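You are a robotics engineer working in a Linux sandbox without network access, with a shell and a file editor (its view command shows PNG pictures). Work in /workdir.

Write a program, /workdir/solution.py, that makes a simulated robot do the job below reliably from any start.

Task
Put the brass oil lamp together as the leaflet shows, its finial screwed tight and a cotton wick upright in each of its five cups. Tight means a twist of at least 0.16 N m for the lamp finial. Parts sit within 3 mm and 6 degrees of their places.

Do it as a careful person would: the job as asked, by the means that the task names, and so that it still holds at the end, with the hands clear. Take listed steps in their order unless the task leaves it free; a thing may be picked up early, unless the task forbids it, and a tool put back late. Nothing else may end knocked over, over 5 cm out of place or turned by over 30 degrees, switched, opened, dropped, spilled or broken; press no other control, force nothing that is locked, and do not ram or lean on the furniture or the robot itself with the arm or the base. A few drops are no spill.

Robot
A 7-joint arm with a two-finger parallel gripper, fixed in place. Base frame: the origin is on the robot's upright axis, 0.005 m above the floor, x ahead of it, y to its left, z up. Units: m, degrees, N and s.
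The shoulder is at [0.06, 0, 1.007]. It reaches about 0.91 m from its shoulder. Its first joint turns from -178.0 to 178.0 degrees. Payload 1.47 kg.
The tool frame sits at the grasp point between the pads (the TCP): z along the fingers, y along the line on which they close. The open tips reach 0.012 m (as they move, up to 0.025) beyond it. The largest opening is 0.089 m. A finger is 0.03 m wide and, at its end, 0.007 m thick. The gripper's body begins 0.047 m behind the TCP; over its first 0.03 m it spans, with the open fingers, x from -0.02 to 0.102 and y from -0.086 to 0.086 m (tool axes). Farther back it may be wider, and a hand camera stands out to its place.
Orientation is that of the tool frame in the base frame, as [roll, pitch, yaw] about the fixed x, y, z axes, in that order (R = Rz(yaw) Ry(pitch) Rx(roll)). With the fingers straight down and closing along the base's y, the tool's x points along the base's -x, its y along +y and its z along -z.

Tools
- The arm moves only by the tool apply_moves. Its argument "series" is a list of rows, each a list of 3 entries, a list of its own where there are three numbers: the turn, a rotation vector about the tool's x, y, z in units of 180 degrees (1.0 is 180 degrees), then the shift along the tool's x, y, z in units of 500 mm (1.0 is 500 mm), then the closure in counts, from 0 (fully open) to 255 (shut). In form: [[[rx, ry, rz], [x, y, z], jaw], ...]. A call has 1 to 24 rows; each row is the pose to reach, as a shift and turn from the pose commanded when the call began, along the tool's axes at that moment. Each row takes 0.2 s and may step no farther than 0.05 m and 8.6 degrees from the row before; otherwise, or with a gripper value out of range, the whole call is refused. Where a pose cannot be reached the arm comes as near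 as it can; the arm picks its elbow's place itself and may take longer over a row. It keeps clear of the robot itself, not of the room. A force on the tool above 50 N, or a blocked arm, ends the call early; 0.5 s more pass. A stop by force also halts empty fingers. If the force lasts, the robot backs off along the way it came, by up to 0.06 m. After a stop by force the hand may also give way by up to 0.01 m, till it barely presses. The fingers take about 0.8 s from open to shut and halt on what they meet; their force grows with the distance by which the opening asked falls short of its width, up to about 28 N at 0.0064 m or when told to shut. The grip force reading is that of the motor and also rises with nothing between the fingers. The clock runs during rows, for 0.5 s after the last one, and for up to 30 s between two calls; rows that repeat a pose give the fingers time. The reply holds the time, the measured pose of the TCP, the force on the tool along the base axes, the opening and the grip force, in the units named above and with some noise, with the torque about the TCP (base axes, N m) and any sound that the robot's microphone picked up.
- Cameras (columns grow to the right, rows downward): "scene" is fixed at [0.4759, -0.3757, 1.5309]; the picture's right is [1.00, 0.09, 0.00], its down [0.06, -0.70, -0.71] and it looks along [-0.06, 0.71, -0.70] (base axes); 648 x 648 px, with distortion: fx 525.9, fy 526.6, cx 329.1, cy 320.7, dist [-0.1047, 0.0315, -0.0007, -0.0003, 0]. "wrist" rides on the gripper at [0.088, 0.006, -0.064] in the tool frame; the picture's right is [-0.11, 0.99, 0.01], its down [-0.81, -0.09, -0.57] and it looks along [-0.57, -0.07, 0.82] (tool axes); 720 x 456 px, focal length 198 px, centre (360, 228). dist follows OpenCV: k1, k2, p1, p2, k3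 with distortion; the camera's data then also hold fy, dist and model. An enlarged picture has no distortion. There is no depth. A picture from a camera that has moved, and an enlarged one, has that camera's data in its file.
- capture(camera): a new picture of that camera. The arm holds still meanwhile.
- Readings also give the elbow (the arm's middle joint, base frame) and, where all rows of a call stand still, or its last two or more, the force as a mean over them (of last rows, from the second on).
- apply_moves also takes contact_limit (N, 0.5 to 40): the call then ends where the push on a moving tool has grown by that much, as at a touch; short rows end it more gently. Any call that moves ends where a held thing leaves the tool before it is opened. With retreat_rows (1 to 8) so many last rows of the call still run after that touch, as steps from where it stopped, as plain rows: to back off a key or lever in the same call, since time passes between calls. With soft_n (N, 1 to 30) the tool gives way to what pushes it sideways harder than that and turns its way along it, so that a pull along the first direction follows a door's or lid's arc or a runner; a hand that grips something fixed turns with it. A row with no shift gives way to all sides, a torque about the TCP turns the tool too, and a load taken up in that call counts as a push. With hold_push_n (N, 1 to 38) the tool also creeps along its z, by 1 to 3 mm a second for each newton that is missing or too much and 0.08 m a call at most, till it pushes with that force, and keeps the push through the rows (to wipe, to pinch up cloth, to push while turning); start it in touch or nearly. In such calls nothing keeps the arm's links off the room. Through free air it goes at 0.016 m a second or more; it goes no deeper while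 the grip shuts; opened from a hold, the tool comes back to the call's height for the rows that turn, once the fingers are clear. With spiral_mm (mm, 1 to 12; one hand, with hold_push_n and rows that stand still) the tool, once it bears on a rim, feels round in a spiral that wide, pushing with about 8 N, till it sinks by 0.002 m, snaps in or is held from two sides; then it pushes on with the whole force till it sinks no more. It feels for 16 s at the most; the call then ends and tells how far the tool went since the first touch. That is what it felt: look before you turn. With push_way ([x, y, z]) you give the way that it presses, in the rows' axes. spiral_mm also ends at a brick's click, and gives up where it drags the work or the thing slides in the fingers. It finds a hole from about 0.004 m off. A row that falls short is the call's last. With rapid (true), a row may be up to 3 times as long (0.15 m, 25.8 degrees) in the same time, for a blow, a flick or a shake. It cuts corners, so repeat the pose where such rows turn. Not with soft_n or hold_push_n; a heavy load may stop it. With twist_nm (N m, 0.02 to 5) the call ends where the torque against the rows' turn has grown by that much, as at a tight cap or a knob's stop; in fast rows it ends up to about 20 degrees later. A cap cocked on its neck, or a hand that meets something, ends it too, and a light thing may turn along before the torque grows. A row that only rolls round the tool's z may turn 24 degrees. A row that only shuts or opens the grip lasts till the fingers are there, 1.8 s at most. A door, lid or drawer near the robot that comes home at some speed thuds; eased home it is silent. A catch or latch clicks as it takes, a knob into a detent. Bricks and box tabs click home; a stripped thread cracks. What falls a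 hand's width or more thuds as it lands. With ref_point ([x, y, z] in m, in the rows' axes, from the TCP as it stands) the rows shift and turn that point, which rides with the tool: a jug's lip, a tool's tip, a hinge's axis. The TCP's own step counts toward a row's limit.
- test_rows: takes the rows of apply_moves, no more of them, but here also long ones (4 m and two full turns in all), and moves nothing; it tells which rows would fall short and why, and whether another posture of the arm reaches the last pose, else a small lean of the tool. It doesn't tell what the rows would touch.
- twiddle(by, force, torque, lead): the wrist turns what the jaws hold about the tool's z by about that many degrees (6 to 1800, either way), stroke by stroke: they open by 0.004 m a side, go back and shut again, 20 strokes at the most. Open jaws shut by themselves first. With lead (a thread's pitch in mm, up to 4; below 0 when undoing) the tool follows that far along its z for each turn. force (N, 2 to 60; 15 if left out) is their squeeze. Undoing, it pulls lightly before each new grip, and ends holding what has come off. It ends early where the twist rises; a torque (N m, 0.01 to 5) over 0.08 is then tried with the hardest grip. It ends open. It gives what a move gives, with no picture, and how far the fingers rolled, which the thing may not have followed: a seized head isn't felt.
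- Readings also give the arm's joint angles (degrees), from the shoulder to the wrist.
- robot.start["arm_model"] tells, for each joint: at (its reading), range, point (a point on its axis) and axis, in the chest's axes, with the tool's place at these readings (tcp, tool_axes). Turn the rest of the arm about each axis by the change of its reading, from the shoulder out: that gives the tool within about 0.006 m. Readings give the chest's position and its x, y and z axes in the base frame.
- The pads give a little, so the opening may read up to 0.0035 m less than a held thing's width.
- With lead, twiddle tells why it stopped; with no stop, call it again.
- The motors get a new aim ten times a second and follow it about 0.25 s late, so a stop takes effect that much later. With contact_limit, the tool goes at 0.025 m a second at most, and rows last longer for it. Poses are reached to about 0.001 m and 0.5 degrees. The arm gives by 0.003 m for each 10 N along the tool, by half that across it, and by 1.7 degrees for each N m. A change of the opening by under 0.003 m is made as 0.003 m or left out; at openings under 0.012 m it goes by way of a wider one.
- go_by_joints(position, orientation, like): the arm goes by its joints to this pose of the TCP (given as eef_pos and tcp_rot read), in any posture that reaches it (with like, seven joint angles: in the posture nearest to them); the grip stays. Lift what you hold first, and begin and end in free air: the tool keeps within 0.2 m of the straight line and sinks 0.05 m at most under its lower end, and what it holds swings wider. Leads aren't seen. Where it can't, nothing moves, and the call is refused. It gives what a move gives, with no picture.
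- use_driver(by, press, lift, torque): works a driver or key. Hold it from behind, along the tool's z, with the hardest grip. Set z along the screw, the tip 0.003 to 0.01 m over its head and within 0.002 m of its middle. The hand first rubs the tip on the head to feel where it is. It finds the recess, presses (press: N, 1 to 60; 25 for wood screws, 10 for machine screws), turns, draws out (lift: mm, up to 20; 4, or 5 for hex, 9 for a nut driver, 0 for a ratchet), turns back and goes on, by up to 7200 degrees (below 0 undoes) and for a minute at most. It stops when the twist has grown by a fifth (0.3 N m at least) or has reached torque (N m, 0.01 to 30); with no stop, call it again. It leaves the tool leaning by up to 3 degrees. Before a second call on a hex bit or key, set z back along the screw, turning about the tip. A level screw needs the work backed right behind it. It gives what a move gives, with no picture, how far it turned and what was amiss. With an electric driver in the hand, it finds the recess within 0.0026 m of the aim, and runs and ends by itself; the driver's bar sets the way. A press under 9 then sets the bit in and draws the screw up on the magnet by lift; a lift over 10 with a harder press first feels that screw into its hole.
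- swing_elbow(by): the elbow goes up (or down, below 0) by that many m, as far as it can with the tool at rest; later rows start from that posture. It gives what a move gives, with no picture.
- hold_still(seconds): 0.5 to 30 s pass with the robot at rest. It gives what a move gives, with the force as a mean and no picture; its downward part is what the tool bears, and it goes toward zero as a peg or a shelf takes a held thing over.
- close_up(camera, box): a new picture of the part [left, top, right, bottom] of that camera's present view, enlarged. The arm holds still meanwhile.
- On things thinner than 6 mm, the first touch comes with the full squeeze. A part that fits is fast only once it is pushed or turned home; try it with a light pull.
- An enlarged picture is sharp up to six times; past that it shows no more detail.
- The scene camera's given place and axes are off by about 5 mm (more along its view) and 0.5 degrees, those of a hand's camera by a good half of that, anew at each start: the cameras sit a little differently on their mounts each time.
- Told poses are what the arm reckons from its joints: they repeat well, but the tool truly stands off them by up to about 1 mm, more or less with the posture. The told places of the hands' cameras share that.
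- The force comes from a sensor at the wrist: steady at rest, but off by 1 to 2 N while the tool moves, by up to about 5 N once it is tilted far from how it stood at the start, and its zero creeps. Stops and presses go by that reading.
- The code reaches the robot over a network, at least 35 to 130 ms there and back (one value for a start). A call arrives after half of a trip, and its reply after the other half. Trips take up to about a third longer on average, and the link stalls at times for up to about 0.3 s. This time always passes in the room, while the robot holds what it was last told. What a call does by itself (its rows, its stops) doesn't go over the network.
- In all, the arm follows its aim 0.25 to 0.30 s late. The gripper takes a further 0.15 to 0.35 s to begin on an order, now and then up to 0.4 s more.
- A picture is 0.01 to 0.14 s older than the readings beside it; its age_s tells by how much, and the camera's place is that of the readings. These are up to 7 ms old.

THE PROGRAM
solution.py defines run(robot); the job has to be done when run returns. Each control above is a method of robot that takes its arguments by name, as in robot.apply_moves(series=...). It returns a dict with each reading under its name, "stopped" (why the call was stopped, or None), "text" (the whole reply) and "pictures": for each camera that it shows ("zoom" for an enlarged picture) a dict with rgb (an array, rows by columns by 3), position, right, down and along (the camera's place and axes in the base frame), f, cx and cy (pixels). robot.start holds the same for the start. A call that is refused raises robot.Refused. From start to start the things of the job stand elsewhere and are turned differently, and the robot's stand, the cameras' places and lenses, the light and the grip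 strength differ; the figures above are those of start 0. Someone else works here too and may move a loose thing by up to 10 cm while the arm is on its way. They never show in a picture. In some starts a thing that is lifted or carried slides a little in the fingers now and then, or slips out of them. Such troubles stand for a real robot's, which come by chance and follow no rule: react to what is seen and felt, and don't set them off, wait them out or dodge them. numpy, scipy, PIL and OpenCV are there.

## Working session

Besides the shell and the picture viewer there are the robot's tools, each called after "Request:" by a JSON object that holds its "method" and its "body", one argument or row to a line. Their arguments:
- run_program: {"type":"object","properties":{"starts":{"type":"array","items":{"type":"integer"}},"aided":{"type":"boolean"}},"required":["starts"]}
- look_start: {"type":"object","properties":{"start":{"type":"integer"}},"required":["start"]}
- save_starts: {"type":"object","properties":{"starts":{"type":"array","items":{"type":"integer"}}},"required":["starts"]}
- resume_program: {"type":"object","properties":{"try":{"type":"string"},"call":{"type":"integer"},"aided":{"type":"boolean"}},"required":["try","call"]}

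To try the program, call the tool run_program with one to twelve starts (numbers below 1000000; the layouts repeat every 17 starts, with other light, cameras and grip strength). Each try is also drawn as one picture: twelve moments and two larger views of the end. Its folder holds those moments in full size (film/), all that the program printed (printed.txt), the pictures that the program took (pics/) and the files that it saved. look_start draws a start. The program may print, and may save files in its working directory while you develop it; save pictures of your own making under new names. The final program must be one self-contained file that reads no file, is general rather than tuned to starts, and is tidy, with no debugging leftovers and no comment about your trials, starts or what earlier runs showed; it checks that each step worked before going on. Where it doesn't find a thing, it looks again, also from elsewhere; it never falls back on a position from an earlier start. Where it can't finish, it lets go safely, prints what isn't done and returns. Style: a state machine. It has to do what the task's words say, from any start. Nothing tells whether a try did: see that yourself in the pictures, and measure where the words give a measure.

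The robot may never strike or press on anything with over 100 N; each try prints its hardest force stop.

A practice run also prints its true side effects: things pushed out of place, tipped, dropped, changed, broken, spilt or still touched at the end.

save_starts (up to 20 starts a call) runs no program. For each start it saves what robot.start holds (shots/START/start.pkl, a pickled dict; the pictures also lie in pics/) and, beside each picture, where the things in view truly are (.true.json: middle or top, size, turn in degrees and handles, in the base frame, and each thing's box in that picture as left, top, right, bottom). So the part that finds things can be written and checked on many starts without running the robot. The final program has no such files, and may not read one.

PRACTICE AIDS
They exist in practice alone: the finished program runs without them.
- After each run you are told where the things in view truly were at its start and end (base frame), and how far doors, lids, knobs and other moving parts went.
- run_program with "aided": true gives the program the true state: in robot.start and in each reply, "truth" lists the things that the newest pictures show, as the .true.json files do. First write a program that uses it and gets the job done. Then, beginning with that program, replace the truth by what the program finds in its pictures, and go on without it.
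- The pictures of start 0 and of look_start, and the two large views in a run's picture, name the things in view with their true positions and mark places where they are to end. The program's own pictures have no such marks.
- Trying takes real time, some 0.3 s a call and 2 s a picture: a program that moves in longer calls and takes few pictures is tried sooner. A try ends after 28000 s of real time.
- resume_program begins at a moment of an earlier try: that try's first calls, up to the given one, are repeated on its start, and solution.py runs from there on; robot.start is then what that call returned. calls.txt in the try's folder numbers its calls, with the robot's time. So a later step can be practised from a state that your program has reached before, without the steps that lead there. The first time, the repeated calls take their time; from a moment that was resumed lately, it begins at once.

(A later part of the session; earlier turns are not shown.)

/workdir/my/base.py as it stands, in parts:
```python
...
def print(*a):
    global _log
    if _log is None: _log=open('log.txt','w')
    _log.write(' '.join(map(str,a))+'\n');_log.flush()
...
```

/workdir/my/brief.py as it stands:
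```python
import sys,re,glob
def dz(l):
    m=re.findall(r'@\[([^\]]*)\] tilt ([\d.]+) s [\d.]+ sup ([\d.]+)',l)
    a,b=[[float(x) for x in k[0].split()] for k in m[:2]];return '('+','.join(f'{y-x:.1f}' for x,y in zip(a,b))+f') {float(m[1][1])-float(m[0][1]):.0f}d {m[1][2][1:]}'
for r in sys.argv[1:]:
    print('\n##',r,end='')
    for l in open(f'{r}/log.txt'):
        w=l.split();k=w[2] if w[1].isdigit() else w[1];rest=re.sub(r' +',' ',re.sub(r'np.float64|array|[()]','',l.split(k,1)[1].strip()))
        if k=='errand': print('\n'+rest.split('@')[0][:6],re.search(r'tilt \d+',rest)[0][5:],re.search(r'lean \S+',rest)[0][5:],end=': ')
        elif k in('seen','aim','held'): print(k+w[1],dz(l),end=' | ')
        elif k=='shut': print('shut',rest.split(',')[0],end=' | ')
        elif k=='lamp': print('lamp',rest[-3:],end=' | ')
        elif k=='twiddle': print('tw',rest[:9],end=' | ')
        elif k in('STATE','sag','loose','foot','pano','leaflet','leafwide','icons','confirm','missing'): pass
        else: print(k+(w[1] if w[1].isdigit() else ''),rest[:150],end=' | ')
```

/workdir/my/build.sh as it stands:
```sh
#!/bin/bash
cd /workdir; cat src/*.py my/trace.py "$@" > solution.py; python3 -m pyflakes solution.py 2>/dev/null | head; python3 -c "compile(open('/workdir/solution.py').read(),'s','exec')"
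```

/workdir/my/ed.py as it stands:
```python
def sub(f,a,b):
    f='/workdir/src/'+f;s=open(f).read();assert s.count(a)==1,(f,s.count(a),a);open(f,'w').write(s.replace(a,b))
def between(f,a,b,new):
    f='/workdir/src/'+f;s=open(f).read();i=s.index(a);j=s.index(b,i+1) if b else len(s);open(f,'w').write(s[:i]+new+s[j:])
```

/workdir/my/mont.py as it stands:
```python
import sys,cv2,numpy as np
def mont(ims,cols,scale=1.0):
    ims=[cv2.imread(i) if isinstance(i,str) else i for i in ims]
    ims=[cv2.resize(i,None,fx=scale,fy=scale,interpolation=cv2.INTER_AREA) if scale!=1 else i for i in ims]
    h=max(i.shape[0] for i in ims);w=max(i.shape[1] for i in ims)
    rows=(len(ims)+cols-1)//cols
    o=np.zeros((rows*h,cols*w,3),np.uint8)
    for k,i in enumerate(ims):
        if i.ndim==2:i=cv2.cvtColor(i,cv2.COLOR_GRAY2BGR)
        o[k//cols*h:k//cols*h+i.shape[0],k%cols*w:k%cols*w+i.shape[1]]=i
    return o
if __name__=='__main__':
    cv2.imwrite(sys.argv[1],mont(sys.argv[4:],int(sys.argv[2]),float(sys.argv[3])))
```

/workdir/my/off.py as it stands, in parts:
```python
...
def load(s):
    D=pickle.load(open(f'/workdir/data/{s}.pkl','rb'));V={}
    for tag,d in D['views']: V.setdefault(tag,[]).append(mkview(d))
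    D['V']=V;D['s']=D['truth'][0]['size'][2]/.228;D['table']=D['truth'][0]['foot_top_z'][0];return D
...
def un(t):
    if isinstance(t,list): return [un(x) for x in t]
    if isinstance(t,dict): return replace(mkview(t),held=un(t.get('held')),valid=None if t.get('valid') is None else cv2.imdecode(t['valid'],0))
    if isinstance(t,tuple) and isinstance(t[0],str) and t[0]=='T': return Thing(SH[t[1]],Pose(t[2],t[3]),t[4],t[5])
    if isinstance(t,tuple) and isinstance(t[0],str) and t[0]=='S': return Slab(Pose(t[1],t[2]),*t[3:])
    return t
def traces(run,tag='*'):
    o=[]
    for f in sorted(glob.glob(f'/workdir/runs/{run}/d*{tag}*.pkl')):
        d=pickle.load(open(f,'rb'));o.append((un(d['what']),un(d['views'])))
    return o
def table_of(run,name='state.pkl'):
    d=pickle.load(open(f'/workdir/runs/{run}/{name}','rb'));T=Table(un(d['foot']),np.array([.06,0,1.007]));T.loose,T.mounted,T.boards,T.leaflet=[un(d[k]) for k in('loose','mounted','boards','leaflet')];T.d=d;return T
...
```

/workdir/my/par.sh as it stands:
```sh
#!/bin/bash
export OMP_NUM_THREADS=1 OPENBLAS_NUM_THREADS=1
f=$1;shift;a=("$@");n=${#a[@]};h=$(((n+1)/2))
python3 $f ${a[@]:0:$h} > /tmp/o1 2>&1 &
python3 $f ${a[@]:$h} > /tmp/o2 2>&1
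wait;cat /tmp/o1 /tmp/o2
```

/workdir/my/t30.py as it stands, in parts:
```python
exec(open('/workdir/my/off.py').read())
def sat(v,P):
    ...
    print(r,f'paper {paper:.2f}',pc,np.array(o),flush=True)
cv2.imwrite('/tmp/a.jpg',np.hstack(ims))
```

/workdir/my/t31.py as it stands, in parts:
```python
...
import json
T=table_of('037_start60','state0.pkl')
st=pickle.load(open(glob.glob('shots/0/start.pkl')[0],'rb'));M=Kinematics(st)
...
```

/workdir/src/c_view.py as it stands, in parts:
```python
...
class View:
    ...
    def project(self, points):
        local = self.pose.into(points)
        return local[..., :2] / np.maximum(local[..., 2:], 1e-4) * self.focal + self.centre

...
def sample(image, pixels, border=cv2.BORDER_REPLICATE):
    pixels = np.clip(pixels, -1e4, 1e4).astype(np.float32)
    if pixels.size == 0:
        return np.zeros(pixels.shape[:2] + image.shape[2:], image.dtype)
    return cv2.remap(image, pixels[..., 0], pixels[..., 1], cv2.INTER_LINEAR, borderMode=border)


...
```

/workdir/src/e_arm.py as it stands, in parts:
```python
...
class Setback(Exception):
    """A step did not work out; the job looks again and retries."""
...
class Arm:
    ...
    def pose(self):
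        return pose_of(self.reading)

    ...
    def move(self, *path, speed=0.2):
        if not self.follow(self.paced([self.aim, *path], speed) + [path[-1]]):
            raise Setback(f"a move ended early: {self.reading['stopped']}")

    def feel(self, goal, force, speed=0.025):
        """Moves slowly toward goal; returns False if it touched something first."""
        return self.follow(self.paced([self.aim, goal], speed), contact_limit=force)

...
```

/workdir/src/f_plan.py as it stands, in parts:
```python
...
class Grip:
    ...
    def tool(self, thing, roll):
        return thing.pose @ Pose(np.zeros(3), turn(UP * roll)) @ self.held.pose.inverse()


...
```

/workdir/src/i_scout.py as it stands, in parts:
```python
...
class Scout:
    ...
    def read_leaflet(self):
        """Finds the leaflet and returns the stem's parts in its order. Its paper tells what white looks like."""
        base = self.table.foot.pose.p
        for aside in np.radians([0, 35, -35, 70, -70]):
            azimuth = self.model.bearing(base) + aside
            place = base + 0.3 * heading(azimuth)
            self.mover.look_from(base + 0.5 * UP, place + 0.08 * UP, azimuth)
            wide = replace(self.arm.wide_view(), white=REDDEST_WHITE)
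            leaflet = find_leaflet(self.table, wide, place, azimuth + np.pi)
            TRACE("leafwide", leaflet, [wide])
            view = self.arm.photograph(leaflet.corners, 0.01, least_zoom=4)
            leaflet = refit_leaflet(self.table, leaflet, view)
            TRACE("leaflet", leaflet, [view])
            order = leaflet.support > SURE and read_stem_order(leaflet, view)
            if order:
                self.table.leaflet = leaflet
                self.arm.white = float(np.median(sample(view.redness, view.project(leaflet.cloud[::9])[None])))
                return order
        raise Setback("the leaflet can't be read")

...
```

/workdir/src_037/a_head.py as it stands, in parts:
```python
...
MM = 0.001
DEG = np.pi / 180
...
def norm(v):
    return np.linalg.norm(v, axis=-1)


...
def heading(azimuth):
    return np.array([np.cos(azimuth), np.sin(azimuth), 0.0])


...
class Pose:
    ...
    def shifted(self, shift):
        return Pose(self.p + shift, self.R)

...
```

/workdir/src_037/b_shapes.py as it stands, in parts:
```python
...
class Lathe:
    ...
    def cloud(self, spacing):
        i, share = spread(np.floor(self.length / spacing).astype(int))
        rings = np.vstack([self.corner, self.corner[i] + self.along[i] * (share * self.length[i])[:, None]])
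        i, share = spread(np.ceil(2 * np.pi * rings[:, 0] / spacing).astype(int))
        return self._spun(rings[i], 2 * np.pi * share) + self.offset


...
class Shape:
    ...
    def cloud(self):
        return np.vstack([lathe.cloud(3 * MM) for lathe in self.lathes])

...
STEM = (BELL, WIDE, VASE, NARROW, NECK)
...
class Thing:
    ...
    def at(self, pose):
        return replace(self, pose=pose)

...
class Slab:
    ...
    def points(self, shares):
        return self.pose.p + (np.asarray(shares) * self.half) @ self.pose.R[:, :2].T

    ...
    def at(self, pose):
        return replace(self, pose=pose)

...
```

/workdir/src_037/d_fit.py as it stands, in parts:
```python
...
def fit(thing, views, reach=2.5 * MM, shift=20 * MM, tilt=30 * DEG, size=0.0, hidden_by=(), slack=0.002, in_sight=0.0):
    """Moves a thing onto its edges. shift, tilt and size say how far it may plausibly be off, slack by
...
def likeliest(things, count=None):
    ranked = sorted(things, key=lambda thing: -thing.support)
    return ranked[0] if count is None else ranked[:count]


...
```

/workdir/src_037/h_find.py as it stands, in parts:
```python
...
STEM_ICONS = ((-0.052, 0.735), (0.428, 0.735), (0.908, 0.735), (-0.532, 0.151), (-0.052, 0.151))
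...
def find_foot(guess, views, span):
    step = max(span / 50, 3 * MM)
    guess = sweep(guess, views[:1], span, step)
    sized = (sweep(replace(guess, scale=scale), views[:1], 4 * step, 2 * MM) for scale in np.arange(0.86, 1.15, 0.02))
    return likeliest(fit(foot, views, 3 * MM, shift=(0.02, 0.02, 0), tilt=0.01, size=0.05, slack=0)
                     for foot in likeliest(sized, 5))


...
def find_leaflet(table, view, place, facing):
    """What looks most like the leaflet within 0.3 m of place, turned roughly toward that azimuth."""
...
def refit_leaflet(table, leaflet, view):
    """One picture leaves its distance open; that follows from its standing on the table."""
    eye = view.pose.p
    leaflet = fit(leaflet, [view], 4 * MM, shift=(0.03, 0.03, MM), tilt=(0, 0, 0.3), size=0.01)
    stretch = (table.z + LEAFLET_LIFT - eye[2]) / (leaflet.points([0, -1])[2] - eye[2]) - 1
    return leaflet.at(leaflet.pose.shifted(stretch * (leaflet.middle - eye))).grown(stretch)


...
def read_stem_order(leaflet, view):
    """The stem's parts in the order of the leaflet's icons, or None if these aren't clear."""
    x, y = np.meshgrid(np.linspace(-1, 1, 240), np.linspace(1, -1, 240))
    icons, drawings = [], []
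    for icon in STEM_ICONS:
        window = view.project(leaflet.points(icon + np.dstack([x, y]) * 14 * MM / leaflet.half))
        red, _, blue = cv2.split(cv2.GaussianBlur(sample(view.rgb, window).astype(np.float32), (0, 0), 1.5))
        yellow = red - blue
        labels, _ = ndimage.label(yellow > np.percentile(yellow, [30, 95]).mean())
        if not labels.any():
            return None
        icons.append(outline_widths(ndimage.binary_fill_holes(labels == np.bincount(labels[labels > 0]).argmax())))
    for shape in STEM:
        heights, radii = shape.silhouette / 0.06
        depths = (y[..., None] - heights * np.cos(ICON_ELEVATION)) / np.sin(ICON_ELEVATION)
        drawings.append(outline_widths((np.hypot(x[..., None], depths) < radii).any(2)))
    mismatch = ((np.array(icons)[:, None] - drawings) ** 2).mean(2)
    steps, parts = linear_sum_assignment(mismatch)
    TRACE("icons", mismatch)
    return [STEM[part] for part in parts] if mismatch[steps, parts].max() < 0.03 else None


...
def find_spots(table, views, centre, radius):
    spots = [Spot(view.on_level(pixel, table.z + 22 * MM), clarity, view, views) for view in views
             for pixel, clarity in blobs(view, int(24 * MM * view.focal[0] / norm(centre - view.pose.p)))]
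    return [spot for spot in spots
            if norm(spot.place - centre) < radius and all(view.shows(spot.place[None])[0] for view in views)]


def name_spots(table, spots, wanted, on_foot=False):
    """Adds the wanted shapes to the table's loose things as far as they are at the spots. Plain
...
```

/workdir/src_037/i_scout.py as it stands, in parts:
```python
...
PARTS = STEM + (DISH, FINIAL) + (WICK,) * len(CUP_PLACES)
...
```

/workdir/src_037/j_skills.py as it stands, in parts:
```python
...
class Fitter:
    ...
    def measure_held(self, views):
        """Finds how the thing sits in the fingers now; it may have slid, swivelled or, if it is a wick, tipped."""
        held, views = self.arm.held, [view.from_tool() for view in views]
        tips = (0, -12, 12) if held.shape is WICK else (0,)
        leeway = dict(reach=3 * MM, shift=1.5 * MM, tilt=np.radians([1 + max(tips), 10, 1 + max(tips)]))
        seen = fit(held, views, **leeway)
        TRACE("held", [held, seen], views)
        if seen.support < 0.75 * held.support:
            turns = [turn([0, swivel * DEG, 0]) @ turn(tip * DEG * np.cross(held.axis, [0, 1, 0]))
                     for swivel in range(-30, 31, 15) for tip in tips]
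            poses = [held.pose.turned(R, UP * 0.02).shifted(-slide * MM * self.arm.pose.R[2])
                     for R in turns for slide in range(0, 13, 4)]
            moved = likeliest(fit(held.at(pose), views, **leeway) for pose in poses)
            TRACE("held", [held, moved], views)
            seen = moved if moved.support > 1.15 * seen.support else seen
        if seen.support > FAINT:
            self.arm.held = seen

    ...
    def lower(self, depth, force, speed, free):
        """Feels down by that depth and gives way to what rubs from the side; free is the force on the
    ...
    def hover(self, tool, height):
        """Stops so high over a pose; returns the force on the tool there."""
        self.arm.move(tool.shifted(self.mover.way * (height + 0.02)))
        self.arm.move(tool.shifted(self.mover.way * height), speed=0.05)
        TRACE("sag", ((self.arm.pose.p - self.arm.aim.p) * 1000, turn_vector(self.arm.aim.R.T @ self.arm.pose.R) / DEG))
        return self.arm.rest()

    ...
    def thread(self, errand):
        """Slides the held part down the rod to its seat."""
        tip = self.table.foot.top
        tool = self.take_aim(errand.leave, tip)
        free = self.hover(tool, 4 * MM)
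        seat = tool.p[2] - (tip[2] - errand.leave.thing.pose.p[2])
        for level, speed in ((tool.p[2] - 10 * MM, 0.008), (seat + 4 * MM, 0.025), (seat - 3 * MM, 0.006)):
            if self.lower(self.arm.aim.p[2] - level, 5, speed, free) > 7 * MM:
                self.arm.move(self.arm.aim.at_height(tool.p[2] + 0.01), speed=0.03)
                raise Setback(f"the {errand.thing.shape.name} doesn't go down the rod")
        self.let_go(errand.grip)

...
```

```bash
cd /workdir && cat > my/t32.py <<'E'
exec(open('/workdir/my/off.py').read())
GAINS={'asis':(1,1,1),'hot':(1.45,1.27,1.17),'cold':(.85,.95,1.02),'dark':(.55,.55,.55),'coldhot':(1.25,1.38,1.48)}
def tint(v,g,white=.03): return replace(v,rgb=np.clip(v.rgb*np.float32(g),0,255).astype(np.uint8),white=white)
for a in sys.argv[1:]:
    r,_,k=a.partition(':');g=GAINS[k or 'asis'];T=table_of(r,'state0.pkl');ref=T.loose;T.loose=[];print(a,end=' ')
    base=T.foot.pose.p;az=np.arctan2(base[1],base[0]-.06)
    l0,V=traces(r,'leafwide')[0];l=find_leaflet(T,tint(V[0],g,REDDEST_WHITE),base+.3*heading(az),az+np.pi)
    print(f'leaf {l.support:.2f} off {norm(l.middle-T.leaflet.middle)*1000:.0f}',end=' ')
    _,V=traces(r,'leaflet')[-1];v=tint(V[0],g);l=refit_leaflet(T,T.leaflet,v);o=read_stem_order(l,v)
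    white=float(np.median(sample(v.redness, v.project(l.cloud[::9])[None])));print(f'{l.support:.2f}',o==list(STEM),f'white {white:.2f}',end=' ')
    f,V=traces(r,'foot')[0];V=[tint(v,g) for v in V];f2=fit(find_foot(f.at(f.pose.shifted([.015,-.01,0])),V,.04),V,1.5*MM,tilt=.01,slack=0);print(f'foot {f2.support:.2f} {norm(f2.middle-f.middle)*1000:.0f}',end=' ')
    spots=[]
    for f in sorted(glob.glob(f'runs/{r}/d*_pano.pkl'))[:2]:
        d=pickle.load(open(f,'rb'));c,rad=d['what'];spots+=find_spots(T,[tint(v,g,white) for v in un(d['views'])],c,rad)
    name_spots(T,spots,PARTS)
    bad=[f'{t.shape.name[:4]}{t.tilt/DEG:.0f}' for t in ref if not any(u.shape is t.shape and norm(u.middle-t.middle)<.003 for u in T.loose)]
    new=[f'{t.shape.name[:4]}{t.tilt/DEG:.0f}/{t.support:.2f}' for t in T.loose if not any(u.shape is t.shape and norm(u.middle-t.middle)<.003 for u in ref)]
    print(len(ref),len(T.loose),'lost',bad,'new',new,f'min {min(t.support for t in T.loose):.2f}',flush=True)
E
timeout 575 bash my/par.sh my/t32.py 037_start60 028_start1 037_start5{1,2,3,4,8,9}:{hot,cold} 037_start72:dark 037_start54:dark 037_start53:coldhot 037_start58:coldhot
```

```text
037_start60 leaf 0.55 off 6 0.71 True white 0.13 foot 0.71 2 12 12 lost [] new [] min 0.54
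028_start1 leaf 0.62 off 4 0.85 True white -0.03 foot 0.77 1 12 12 lost [] new [] min 0.66
037_start51:hot leaf 0.59 off 0 0.84 True white 0.12 foot 0.75 2 12 12 lost [] new [] min 0.63
037_start51:cold leaf 0.59 off 0 0.84 True white -0.07 foot 0.75 2 12 12 lost [] new [] min 0.64
037_start52:hot leaf 0.52 off 0 0.83 True white 0.14 foot 0.74 1 12 12 lost [] new [] min 0.63
037_start52:cold leaf 0.52 off 0 0.83 True white -0.06 foot 0.76 1 12 12 lost [] new [] min 0.62
037_start53:hot leaf 0.61 off 0 0.88 True white 0.10 foot 0.81 3 12 12 lost [] new [] min 0.50
037_start53:cold leaf 0.62 off 0 0.88 True white -0.09 foot 0.81 3 12 12 lost [] new [] min 0.50
037_start54:hot leaf 0.59 off 0 0.87 True white 0.16 foot 0.79 2 12 12 lost [] new [] min 0.58
037_start54:cold leaf 0.59 off 0 0.87 True white -0.03 foot 0.80 2 12 12 lost [] new [] min 0.57
037_start58:hot leaf 0.59 off 0 0.86 True white 0.11 foot 0.78 1 12 12 lost ['bell16'] new ['bell15/0.86'] min 0.50
037_start58:cold leaf 0.59 off 0 0.86 True white -0.09 foot 0.77 2 12 12 lost ['bell16'] new ['bell15/0.86'] min 0.49
037_start59:hot leaf 0.61 off 0 0.87 False white 0.13 foot 0.81 2 12 12 lost [] new [] min 0.49
037_start59:cold leaf 0.61 off 0 0.87 True white -0.06 foot 0.81 2 12 12 lost [] new [] min 0.50
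037_start72:dark leaf 0.59 off 1 0.87 True white 0.00 foot 0.77 1 12 12 lost ['fini0'] new ['fini90/0.65'] min 0.56
037_start54:dark leaf 0.58 off 0 0.86 True white 0.06 foot 0.78 1 12 12 lost [] new [] min 0.56
037_start53:coldhot leaf 0.62 off 0 0.89 True white -0.08 foot 0.81 3 12 12 lost [] new [] min 0.50
037_start58:coldhot leaf 0.59 off 0 0.86 True white -0.08 foot 0.76 2 12 12 lost ['bell16'] new ['bell15/0.86'] min 0.52
```

```bash
cd /workdir && cat > my/t33.py <<'E'
exec(open('/workdir/my/off.py').read())
GAINS={'asis':(1,1,1),'hot':(1.45,1.27,1.17),'hot2':(1.7,1.5,1.3),'warm':(1.12,1,.86),'cold':(.85,.95,1.02),'dark':(.55,.55,.55),'coldhot':(1.25,1.38,1.48)}
def tint(v,g,white=.03): return replace(v,rgb=np.clip(v.rgb*np.float32(g),0,255).astype(np.uint8),white=white)
M=[None]
def TRACE(t,m=None,*a): M[0]=m
ims=[]
for r in sys.argv[1:]:
    l,V=traces(r,'leaflet')[-1];print(r,end=' ')
    for k,g in GAINS.items():
        v=tint(V[0],g);o=read_stem_order(l,v);print(k,'ok' if o==list(STEM) else 'NONE' if o is None else 'WRONG',f'{np.diag(M[0]).max()*1000:.0f}',end=' | ')
        if o!=list(STEM) or (r=='037_start60' and k=='asis'):
            x, y = np.meshgrid(np.linspace(-1, 1, 100), np.linspace(1, -1, 100))
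            ims.append(np.hstack([sample(v.rgb,v.project(l.points(icon + np.dstack([x, y]) * 14 * MM / l.half)))[...,::-1] for icon in STEM_ICONS]))
    print()
ims=ims[:16]+[0*ims[0]]*(len(ims[:16])%2)
cv2.imwrite('/tmp/a.jpg',np.vstack([np.hstack(ims[i:i+2]) for i in range(0,len(ims),2)]))
E
python my/t33.py $(ls runs | grep -E '^0(32|37)_')
```

```text
032_start37 asis ok 3 | hot ok 8 | hot2 ok 9 | warm ok 13 | cold ok 2 | dark ok 3 | coldhot ok 2 | 
032_start42 asis ok 6 | hot NONE 198 | hot2 NONE 200 | warm NONE 196 | cold ok 2 | dark ok 6 | coldhot ok 2 | 
032_start44 asis ok 3 | hot ok 10 | hot2 ok 4 | warm ok 18 | cold ok 4 | dark ok 3 | coldhot ok 2 | 
032_start46 asis ok 5 | hot ok 15 | hot2 ok 9 | warm ok 24 | cold ok 2 | dark ok 5 | coldhot ok 2 | 
032_start48 asis ok 4 | hot NONE 211 | hot2 NONE 211 | warm NONE 459 | cold ok 2 | dark ok 4 | coldhot ok 2 | 
032_start49 asis ok 2 | hot ok 12 | hot2 NONE 215 | warm NONE 201 | cold ok 2 | dark ok 1 | coldhot ok 1 | 
032_start50 asis ok 3 | hot ok 12 | hot2 NONE 429 | warm NONE 430 | cold ok 1 | dark ok 3 | coldhot ok 1 | 
032_start55 asis ok 2 | hot ok 11 | hot2 ok 11 | warm ok 16 | cold ok 1 | dark ok 3 | coldhot ok 1 | 
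037_start51 asis ok 2 | hot ok 7 | hot2 ok 7 | warm ok 12 | cold ok 1 | dark ok 3 | coldhot ok 2 | 
037_start52 asis ok 3 | hot ok 7 | hot2 ok 7 | warm ok 10 | cold ok 2 | dark ok 3 | coldhot ok 2 | 
037_start53 asis ok 2 | hot ok 7 | hot2 ok 11 | warm ok 11 | cold ok 2 | dark ok 2 | coldhot ok 3 | 
037_start54 asis ok 3 | hot ok 13 | hot2 ok 7 | warm ok 19 | cold ok 1 | dark ok 3 | coldhot ok 1 | 
037_start58 asis ok 2 | hot ok 7 | hot2 ok 5 | warm ok 11 | cold ok 2 | dark ok 2 | coldhot ok 2 | 
037_start59 asis ok 3 | hot NONE 204 | hot2 NONE 205 | warm NONE 460 | cold ok 1 | dark ok 3 | coldhot ok 1 | 
037_start60 asis ok 7 | hot ok 7 | hot2 ok 3 | warm NONE 9882 | cold ok 3 | dark ok 8 | coldhot ok 3 | 
037_start72 asis ok 2 | hot ok 7 | hot2 ok 7 | warm ok 12 | cold ok 1 | dark ok 2 | coldhot ok 1 | 
```

View /tmp/a.jpg

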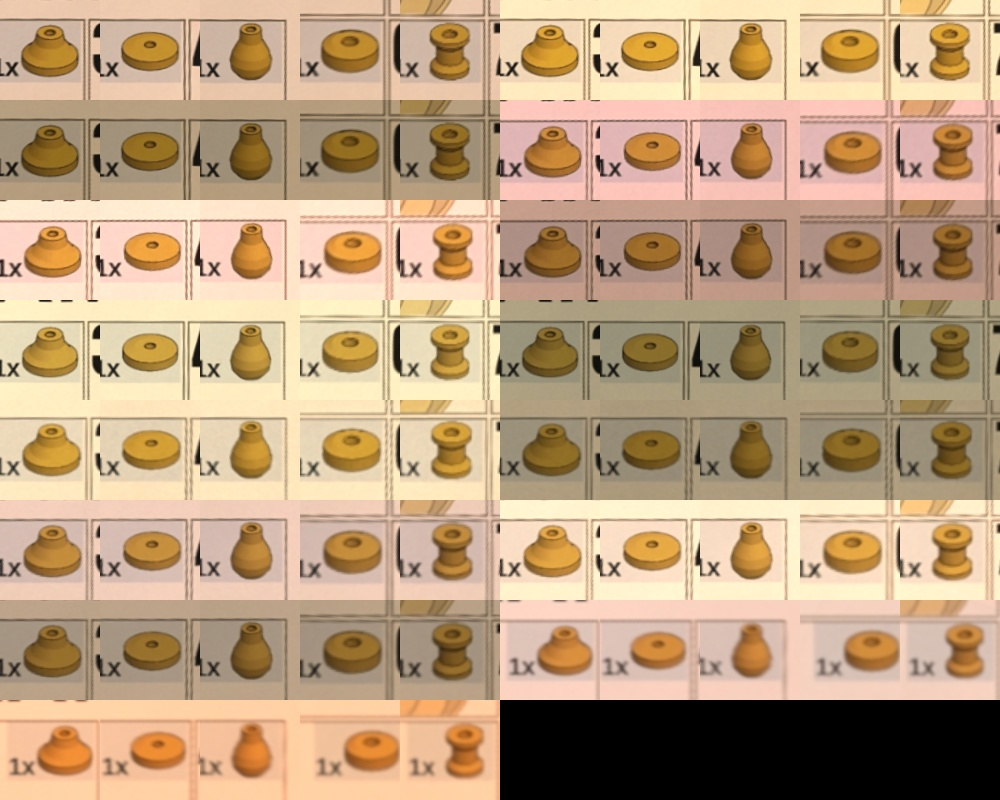

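```bash
cd /workdir && python - <<'E'
exec(open('my/ed.py').read())
sub('h_find.py','''        yellow = red - blue
''','''        yellow = red / (np.median(red) + 1) - blue / (np.median(blue) + 1)
''')
sub('j_skills.py','''        self.arm.move(tool.shifted(self.mover.way * height), speed=0.05)
''','''        goal = tool.shifted(self.mover.way * height)
        if not self.arm.feel(goal, 5) and self.arm.pose.p[2] > goal.p[2] + 3 * MM:
            raise Setback("something is in the way")
''')
E
sed -i 's/^ims=ims\[:16\]/if not ims: exit()\nims=ims[:16]/' my/t33.py
python my/t33.py $(ls runs | grep -E '^0(26|28|31|32|37)_') | grep -o -E '(ok|NONE|WRONG) [0-9]+' | sort | uniq -c | tr '\n' ';'; timeout 500 bash my/par.sh my/sim.py $(seq 0 16) 037_start60:0
```

```text
      4 ok 2;     13 ok 3;     13 ok 4;      1 ok 5;      4 ok 6;0: fini(76):40/1.4,1.0,1.2 1s | 
1: fini(90):90/1.4,0.5,2.2 2s | 
2: fini(92):-60/2.0,1.8,1.5 1s | wick(100>97):-140/2.7,3.1,0.6 1s | wick(97):100/2.6,0.6,1.8 1s | 
3: stroke vase [-9. 13.] across 16 lean 42 | vase(107>105):140/3.6T,1.8,0.9 2s | vase(105):90/1.9,0.8,2.5 1s | fini(90):50/1.4,0.4,1.9 2s | 
4: fini(90>0):70/1.6,3.1,2.3 1s | wick(90>97):-120/2.4,3.8,0.4 1s | wick(97):100/2.6,1.0,2.2 1s | 
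5: narr(48):-50/2.1,0.6,1.0 1s | fini(108>90):100/1.8,1.7,0.7 2s | fini(90):50/1.3,0.4,1.8 2s | 
6: fini(108):-50/1.5,3.1n,1.3 1s | 
7: bell(15):-50/2.4,1.4,0.9 1s | fini(90):50/1.3,0.5,1.8 2s | wick(96):100/2.5,2.0,1.8 1s | 
8: fini(90):-60/1.5,0.9,1.4 2s | 
9: bell(0):-40/2.2,3.0,1.2 1s | fini(89):90/1.4,0.8,2.3 2s | 
10: fini(90):50/1.3,1.1,1.9 2s | 
11: wide(24):-50/1.7,1.0,0.8 0s | fini(90>90):-110/1.6,0.6,0.4 1s | fini(90):-60/1.5,0.8,1.4 2s | 
12: narr(0):-40/1.5,3.1,1.5 1s | fini(91):50/1.2,0.9,1.8 2s | 
13: bell(18):-50/2.2,1.0,1.0 1s | fini(90):90/2.8T,0.9,2.6 1s | 
14: wide(15):-50/1.6,0.9,0.8 1s | fini(108):80/1.7,1.9,3.3 0s | 
15: wide(14):-50/1.7,1.1,0.8 1s | fini(79):40/1.2,1.3,1.7 2s | 
16: fini(69):30/1.8,1.1,1.2 1s | 
037_start60:0: bell(0):-40/2.2,3.2,1.2 1s | fini(90):90/1.4,0.9,2.2 1s | Traceback (most recent call last):
  File "/workdir/my/t33.py", line 8, in <module>
    l,V=traces(r,'leaflet')[-1];print(r,end=' ')
        ~~~~~~~~~~~~~~~~~~~^^^^
IndexError: list index out of range
```

```bash
cd /workdir && python my/t33.py $(ls runs | grep -E '^0(31|32|37)_') | grep -o -E '(ok|NONE|WRONG) [0-9]+' | sort | uniq -c | tr '\n' ';'; python my/brief.py runs/037_start{51,53,58,72,59,54} | grep -B0 -A1 -E "SETBACK|##|stroke" | cut -c1-700
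```

```text
     24 ok 2;     85 ok 3;     33 ok 4;     12 ok 5;## runs/037_start51
bell 0 -40: seen10 (-0.3,0.5,-1.2) 0d .81 | shut -0.8 | aim11 (-0.9,0.5,-0.5) 0d .69 | held12 (-0.4,0.4,1.0) -0d .48 | held13 (3.4,0.3,5.2) 1d .53 | stop 7.0, 8.5, [ 0.5 , -0.17, 1.35] | stop 7.0, 8.1, [ 0.48, -0.44, 1.2 ] | stop 7.0, 8.2, [-1.93, 0.8 , 1.17] | stop 7.0, 8.2, [-2.46, 1.11, 1.1 ] | stop 7.0, 8.1, [-1.37, 1.04, 0.95] | stop 7.0, 8.3, [0.37, 0.28, 1.72] | stop 7.0, 8.2, [ 0.42, -0.45, 1.09] | stop 7.0, 8.2, [ 0.67, -0.35, 1.03] | stop 7.0, 8.3, [-2.55, -1.3 , 1.37] | stop 7.0, 8.6, [-2.5 , 1.22, 0.65] | SETBACK the bell doesn't go down the rod | aim14 (-0.6,0.1,-0.3) 0d .73 | held15 (0.1,-0.1,0.1) 1d .07 | held16 (3.7,-0.1,4.5) -0d .92 | SETBACK a part slipped out of the finger
wide c 0 -50: seen19 (-0.3,0.9,-0.5) 0d .80 | shut -0.8 | aim20 (0.5,0.7,0.5) 0d .91 | held21 (0.0,0.2,0.7) 0d .82 | stop 7.0, 1.9, [-0.28, 0.02, 0.73] | lamp .66 | 
--
## runs/037_start53
bell 0 -40: seen10 (0.0,0.3,-0.2) 0d .91 | shut -0.3 | aim11 (0.1,0.1,0.3) 0d .86 | held12 (-0.3,-0.4,-0.4) 0d .74 | stop 7.0, 2.7, [ 0.04, -0.05, -0.13] | stop 7.0, 2.7, [-0.01, 0.08, -0.01] | lamp .75 | 
--
wick 0 0: seen57 (-0.1,0.2,0.0) 0d .88 | shut -14.4 | SETBACK the fingers missed the wick | lamp .69 | 
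wick 0 -10: seen60 (0.0,0.5,0.0) 0d .90 | shut -0.7 | aim61 (-0.1,0.0,18.1) 0d .67 | held62 (-0.1,-0.4,-0.1) 1d .85 | lamp .69 | 
--
## runs/037_start58
bell 15 -50: seen10 (0.7,0.2,0.2) 0d .89 | shut -0.2 | SETBACK a part slipped out of the fingers | lamp .77 | 
bell 16 -50: seen13 (0.5,0.3,0.1) 0d .89 | shut -1.0 | aim14 (0.6,0.6,0.5) 0d .87 | held15 (0.0,0.2,0.0) -0d .90 | stop 7.0, 2.4, [ 0.11, -0.06, -0.01] | lamp .75 | 
--
neck 0 -40: seen29 (0.1,-0.2,0.5) 0d .90 | shut -27.1 | SETBACK the fingers missed the neck | lamp .79 | 
neck 0 -40: seen32 (0.1,0.1,0.4) 0d .89 | shut -0.7 | aim33 (0.2,0.1,0.5) 0d .77 | held34 (0.2,0.2,0.3) 0d .73 | stop 7.0, 1.9, [-0.01, 0.21, 0.92] | lamp .74 | 
--
## runs/037_start72
finial 90 70: seen10 (0.3,1.2,0.3) 1d .58 | shut 0.4 | held11 (-0.3,-0.2,-0.5) 1d .44 | lamp .78 | 
--
wick 0 -30: seen54 (-1.6,1.9,0.2) 0d .84 | shut -14.6 | SETBACK the fingers missed the wick | lamp .70 | 
wick 4 0: seen57 (0.1,0.7,0.1) -1d .64 | shut -0.3 | aim58 (-0.1,0.2,18.3) 0d .68 | held59 (-0.7,-0.8,-0.7) -4d .69 | lamp .70 | 
--
## runs/037_start59
bell 0 -50: seen10 (0.2,0.2,0.7) 0d .90 | shut -0.1 | aim11 (0.3,-0.4,0.2) 0d .89 | held12 (-0.3,-0.1,-0.5) -0d .91 | stop 7.0, 3.1, [0.12, 0.05, 0.01] | stop 7.0, 3.1, [0.19, 0.26, 0.11] | lamp .76 | 
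--
wick 0 0: seen45 (0.7,-1.3,0.0) 0d .03 | SETBACK the wick isn't where it was | lamp .71 | 
wick 0 0: seen48 (-0.4,-0.1,0.0) 0d .77 | shut -0.3 | aim49 (0.1,-0.3,18.2) 0d .68 | held50 (-0.4,-0.1,-0.7) -0d .78 | lamp .70 | 
--
## runs/037_start54
bell 0 -40: seen10 (-0.7,0.4,0.5) 0d .89 | shut -0.9 | aim11 (-0.4,0.0,-1.3) 0d .65 | held12 (-0.2,0.3,-0.3) -0d .85 | stop 7.0, 4.2, [ 0.07, -0.34, -0.03] | stop 7.0, 4.3, [ 0.03, -0.18, -0.2 ] | lamp .74 | 
wide c 0 -40: seen14 (-0.3,0.2,0.7) 0d .94 | shut -0.6 | aim15 (-0.6,0.1,-0.7) 0d .69 | held16 (-0.4,0.3,-0.4) 0d .78 | stop 7.0, 3.7, [-0.17, 0.06, 1.76] | stop 7.0, 3.7, [-3.23, -0.52, 1.63] | stop 7.0, 3.6, [-1.16, 1.72, 1.29] | stop 7.0, 3.6, [-0.37, 0.15, 1.77] | lamp .70 | stroke18 [ 0.6 , 0.71, -1.26], [-14.42, 21.15, 0. ], [-0.23, -0.22, 0.9 ] | pressed [-0.11 -0.77 3.05] | stroked19 None, [0.39, 0.26, 4.29] | 
vase 106 140: seen21 (0.0,0.1,0.1) -0d .80 | shut -0.4 | held22 (-0.8,-0.2,0.3) -6d .79 | lamp .78 | 
```

```bash
cd /workdir && python - <<'E'
exec(open('my/ed.py').read())
sub('j_skills.py','''            moved = likeliest(fit(held.at(pose), views, **leeway) for pose in poses)
            TRACE("held", [held, moved], views)
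            seen = moved if moved.support > 1.15 * seen.support else seen
''','''            moved = likeliest(fit(held.at(pose), views[-1:], **leeway) for pose in poses)
            TRACE("held", [held, moved], views)
            seen = moved if moved.support > 1.15 * fit(seen, views[-1:], **leeway).support else seen
''')
sub('j_skills.py','''            if self.lower(self.arm.aim.p[2] - level, 5, speed, free) > 7 * MM:
''','''            if level + self.lower(self.arm.aim.p[2] - level, 5, speed, free) > max(level + 7 * MM, seat + 11 * MM):
''')
E
bash my/build.sh; rm -rf runs/02[0-5]_* runs/01*; du -sh runs
```

```text
6.8G	runs
```

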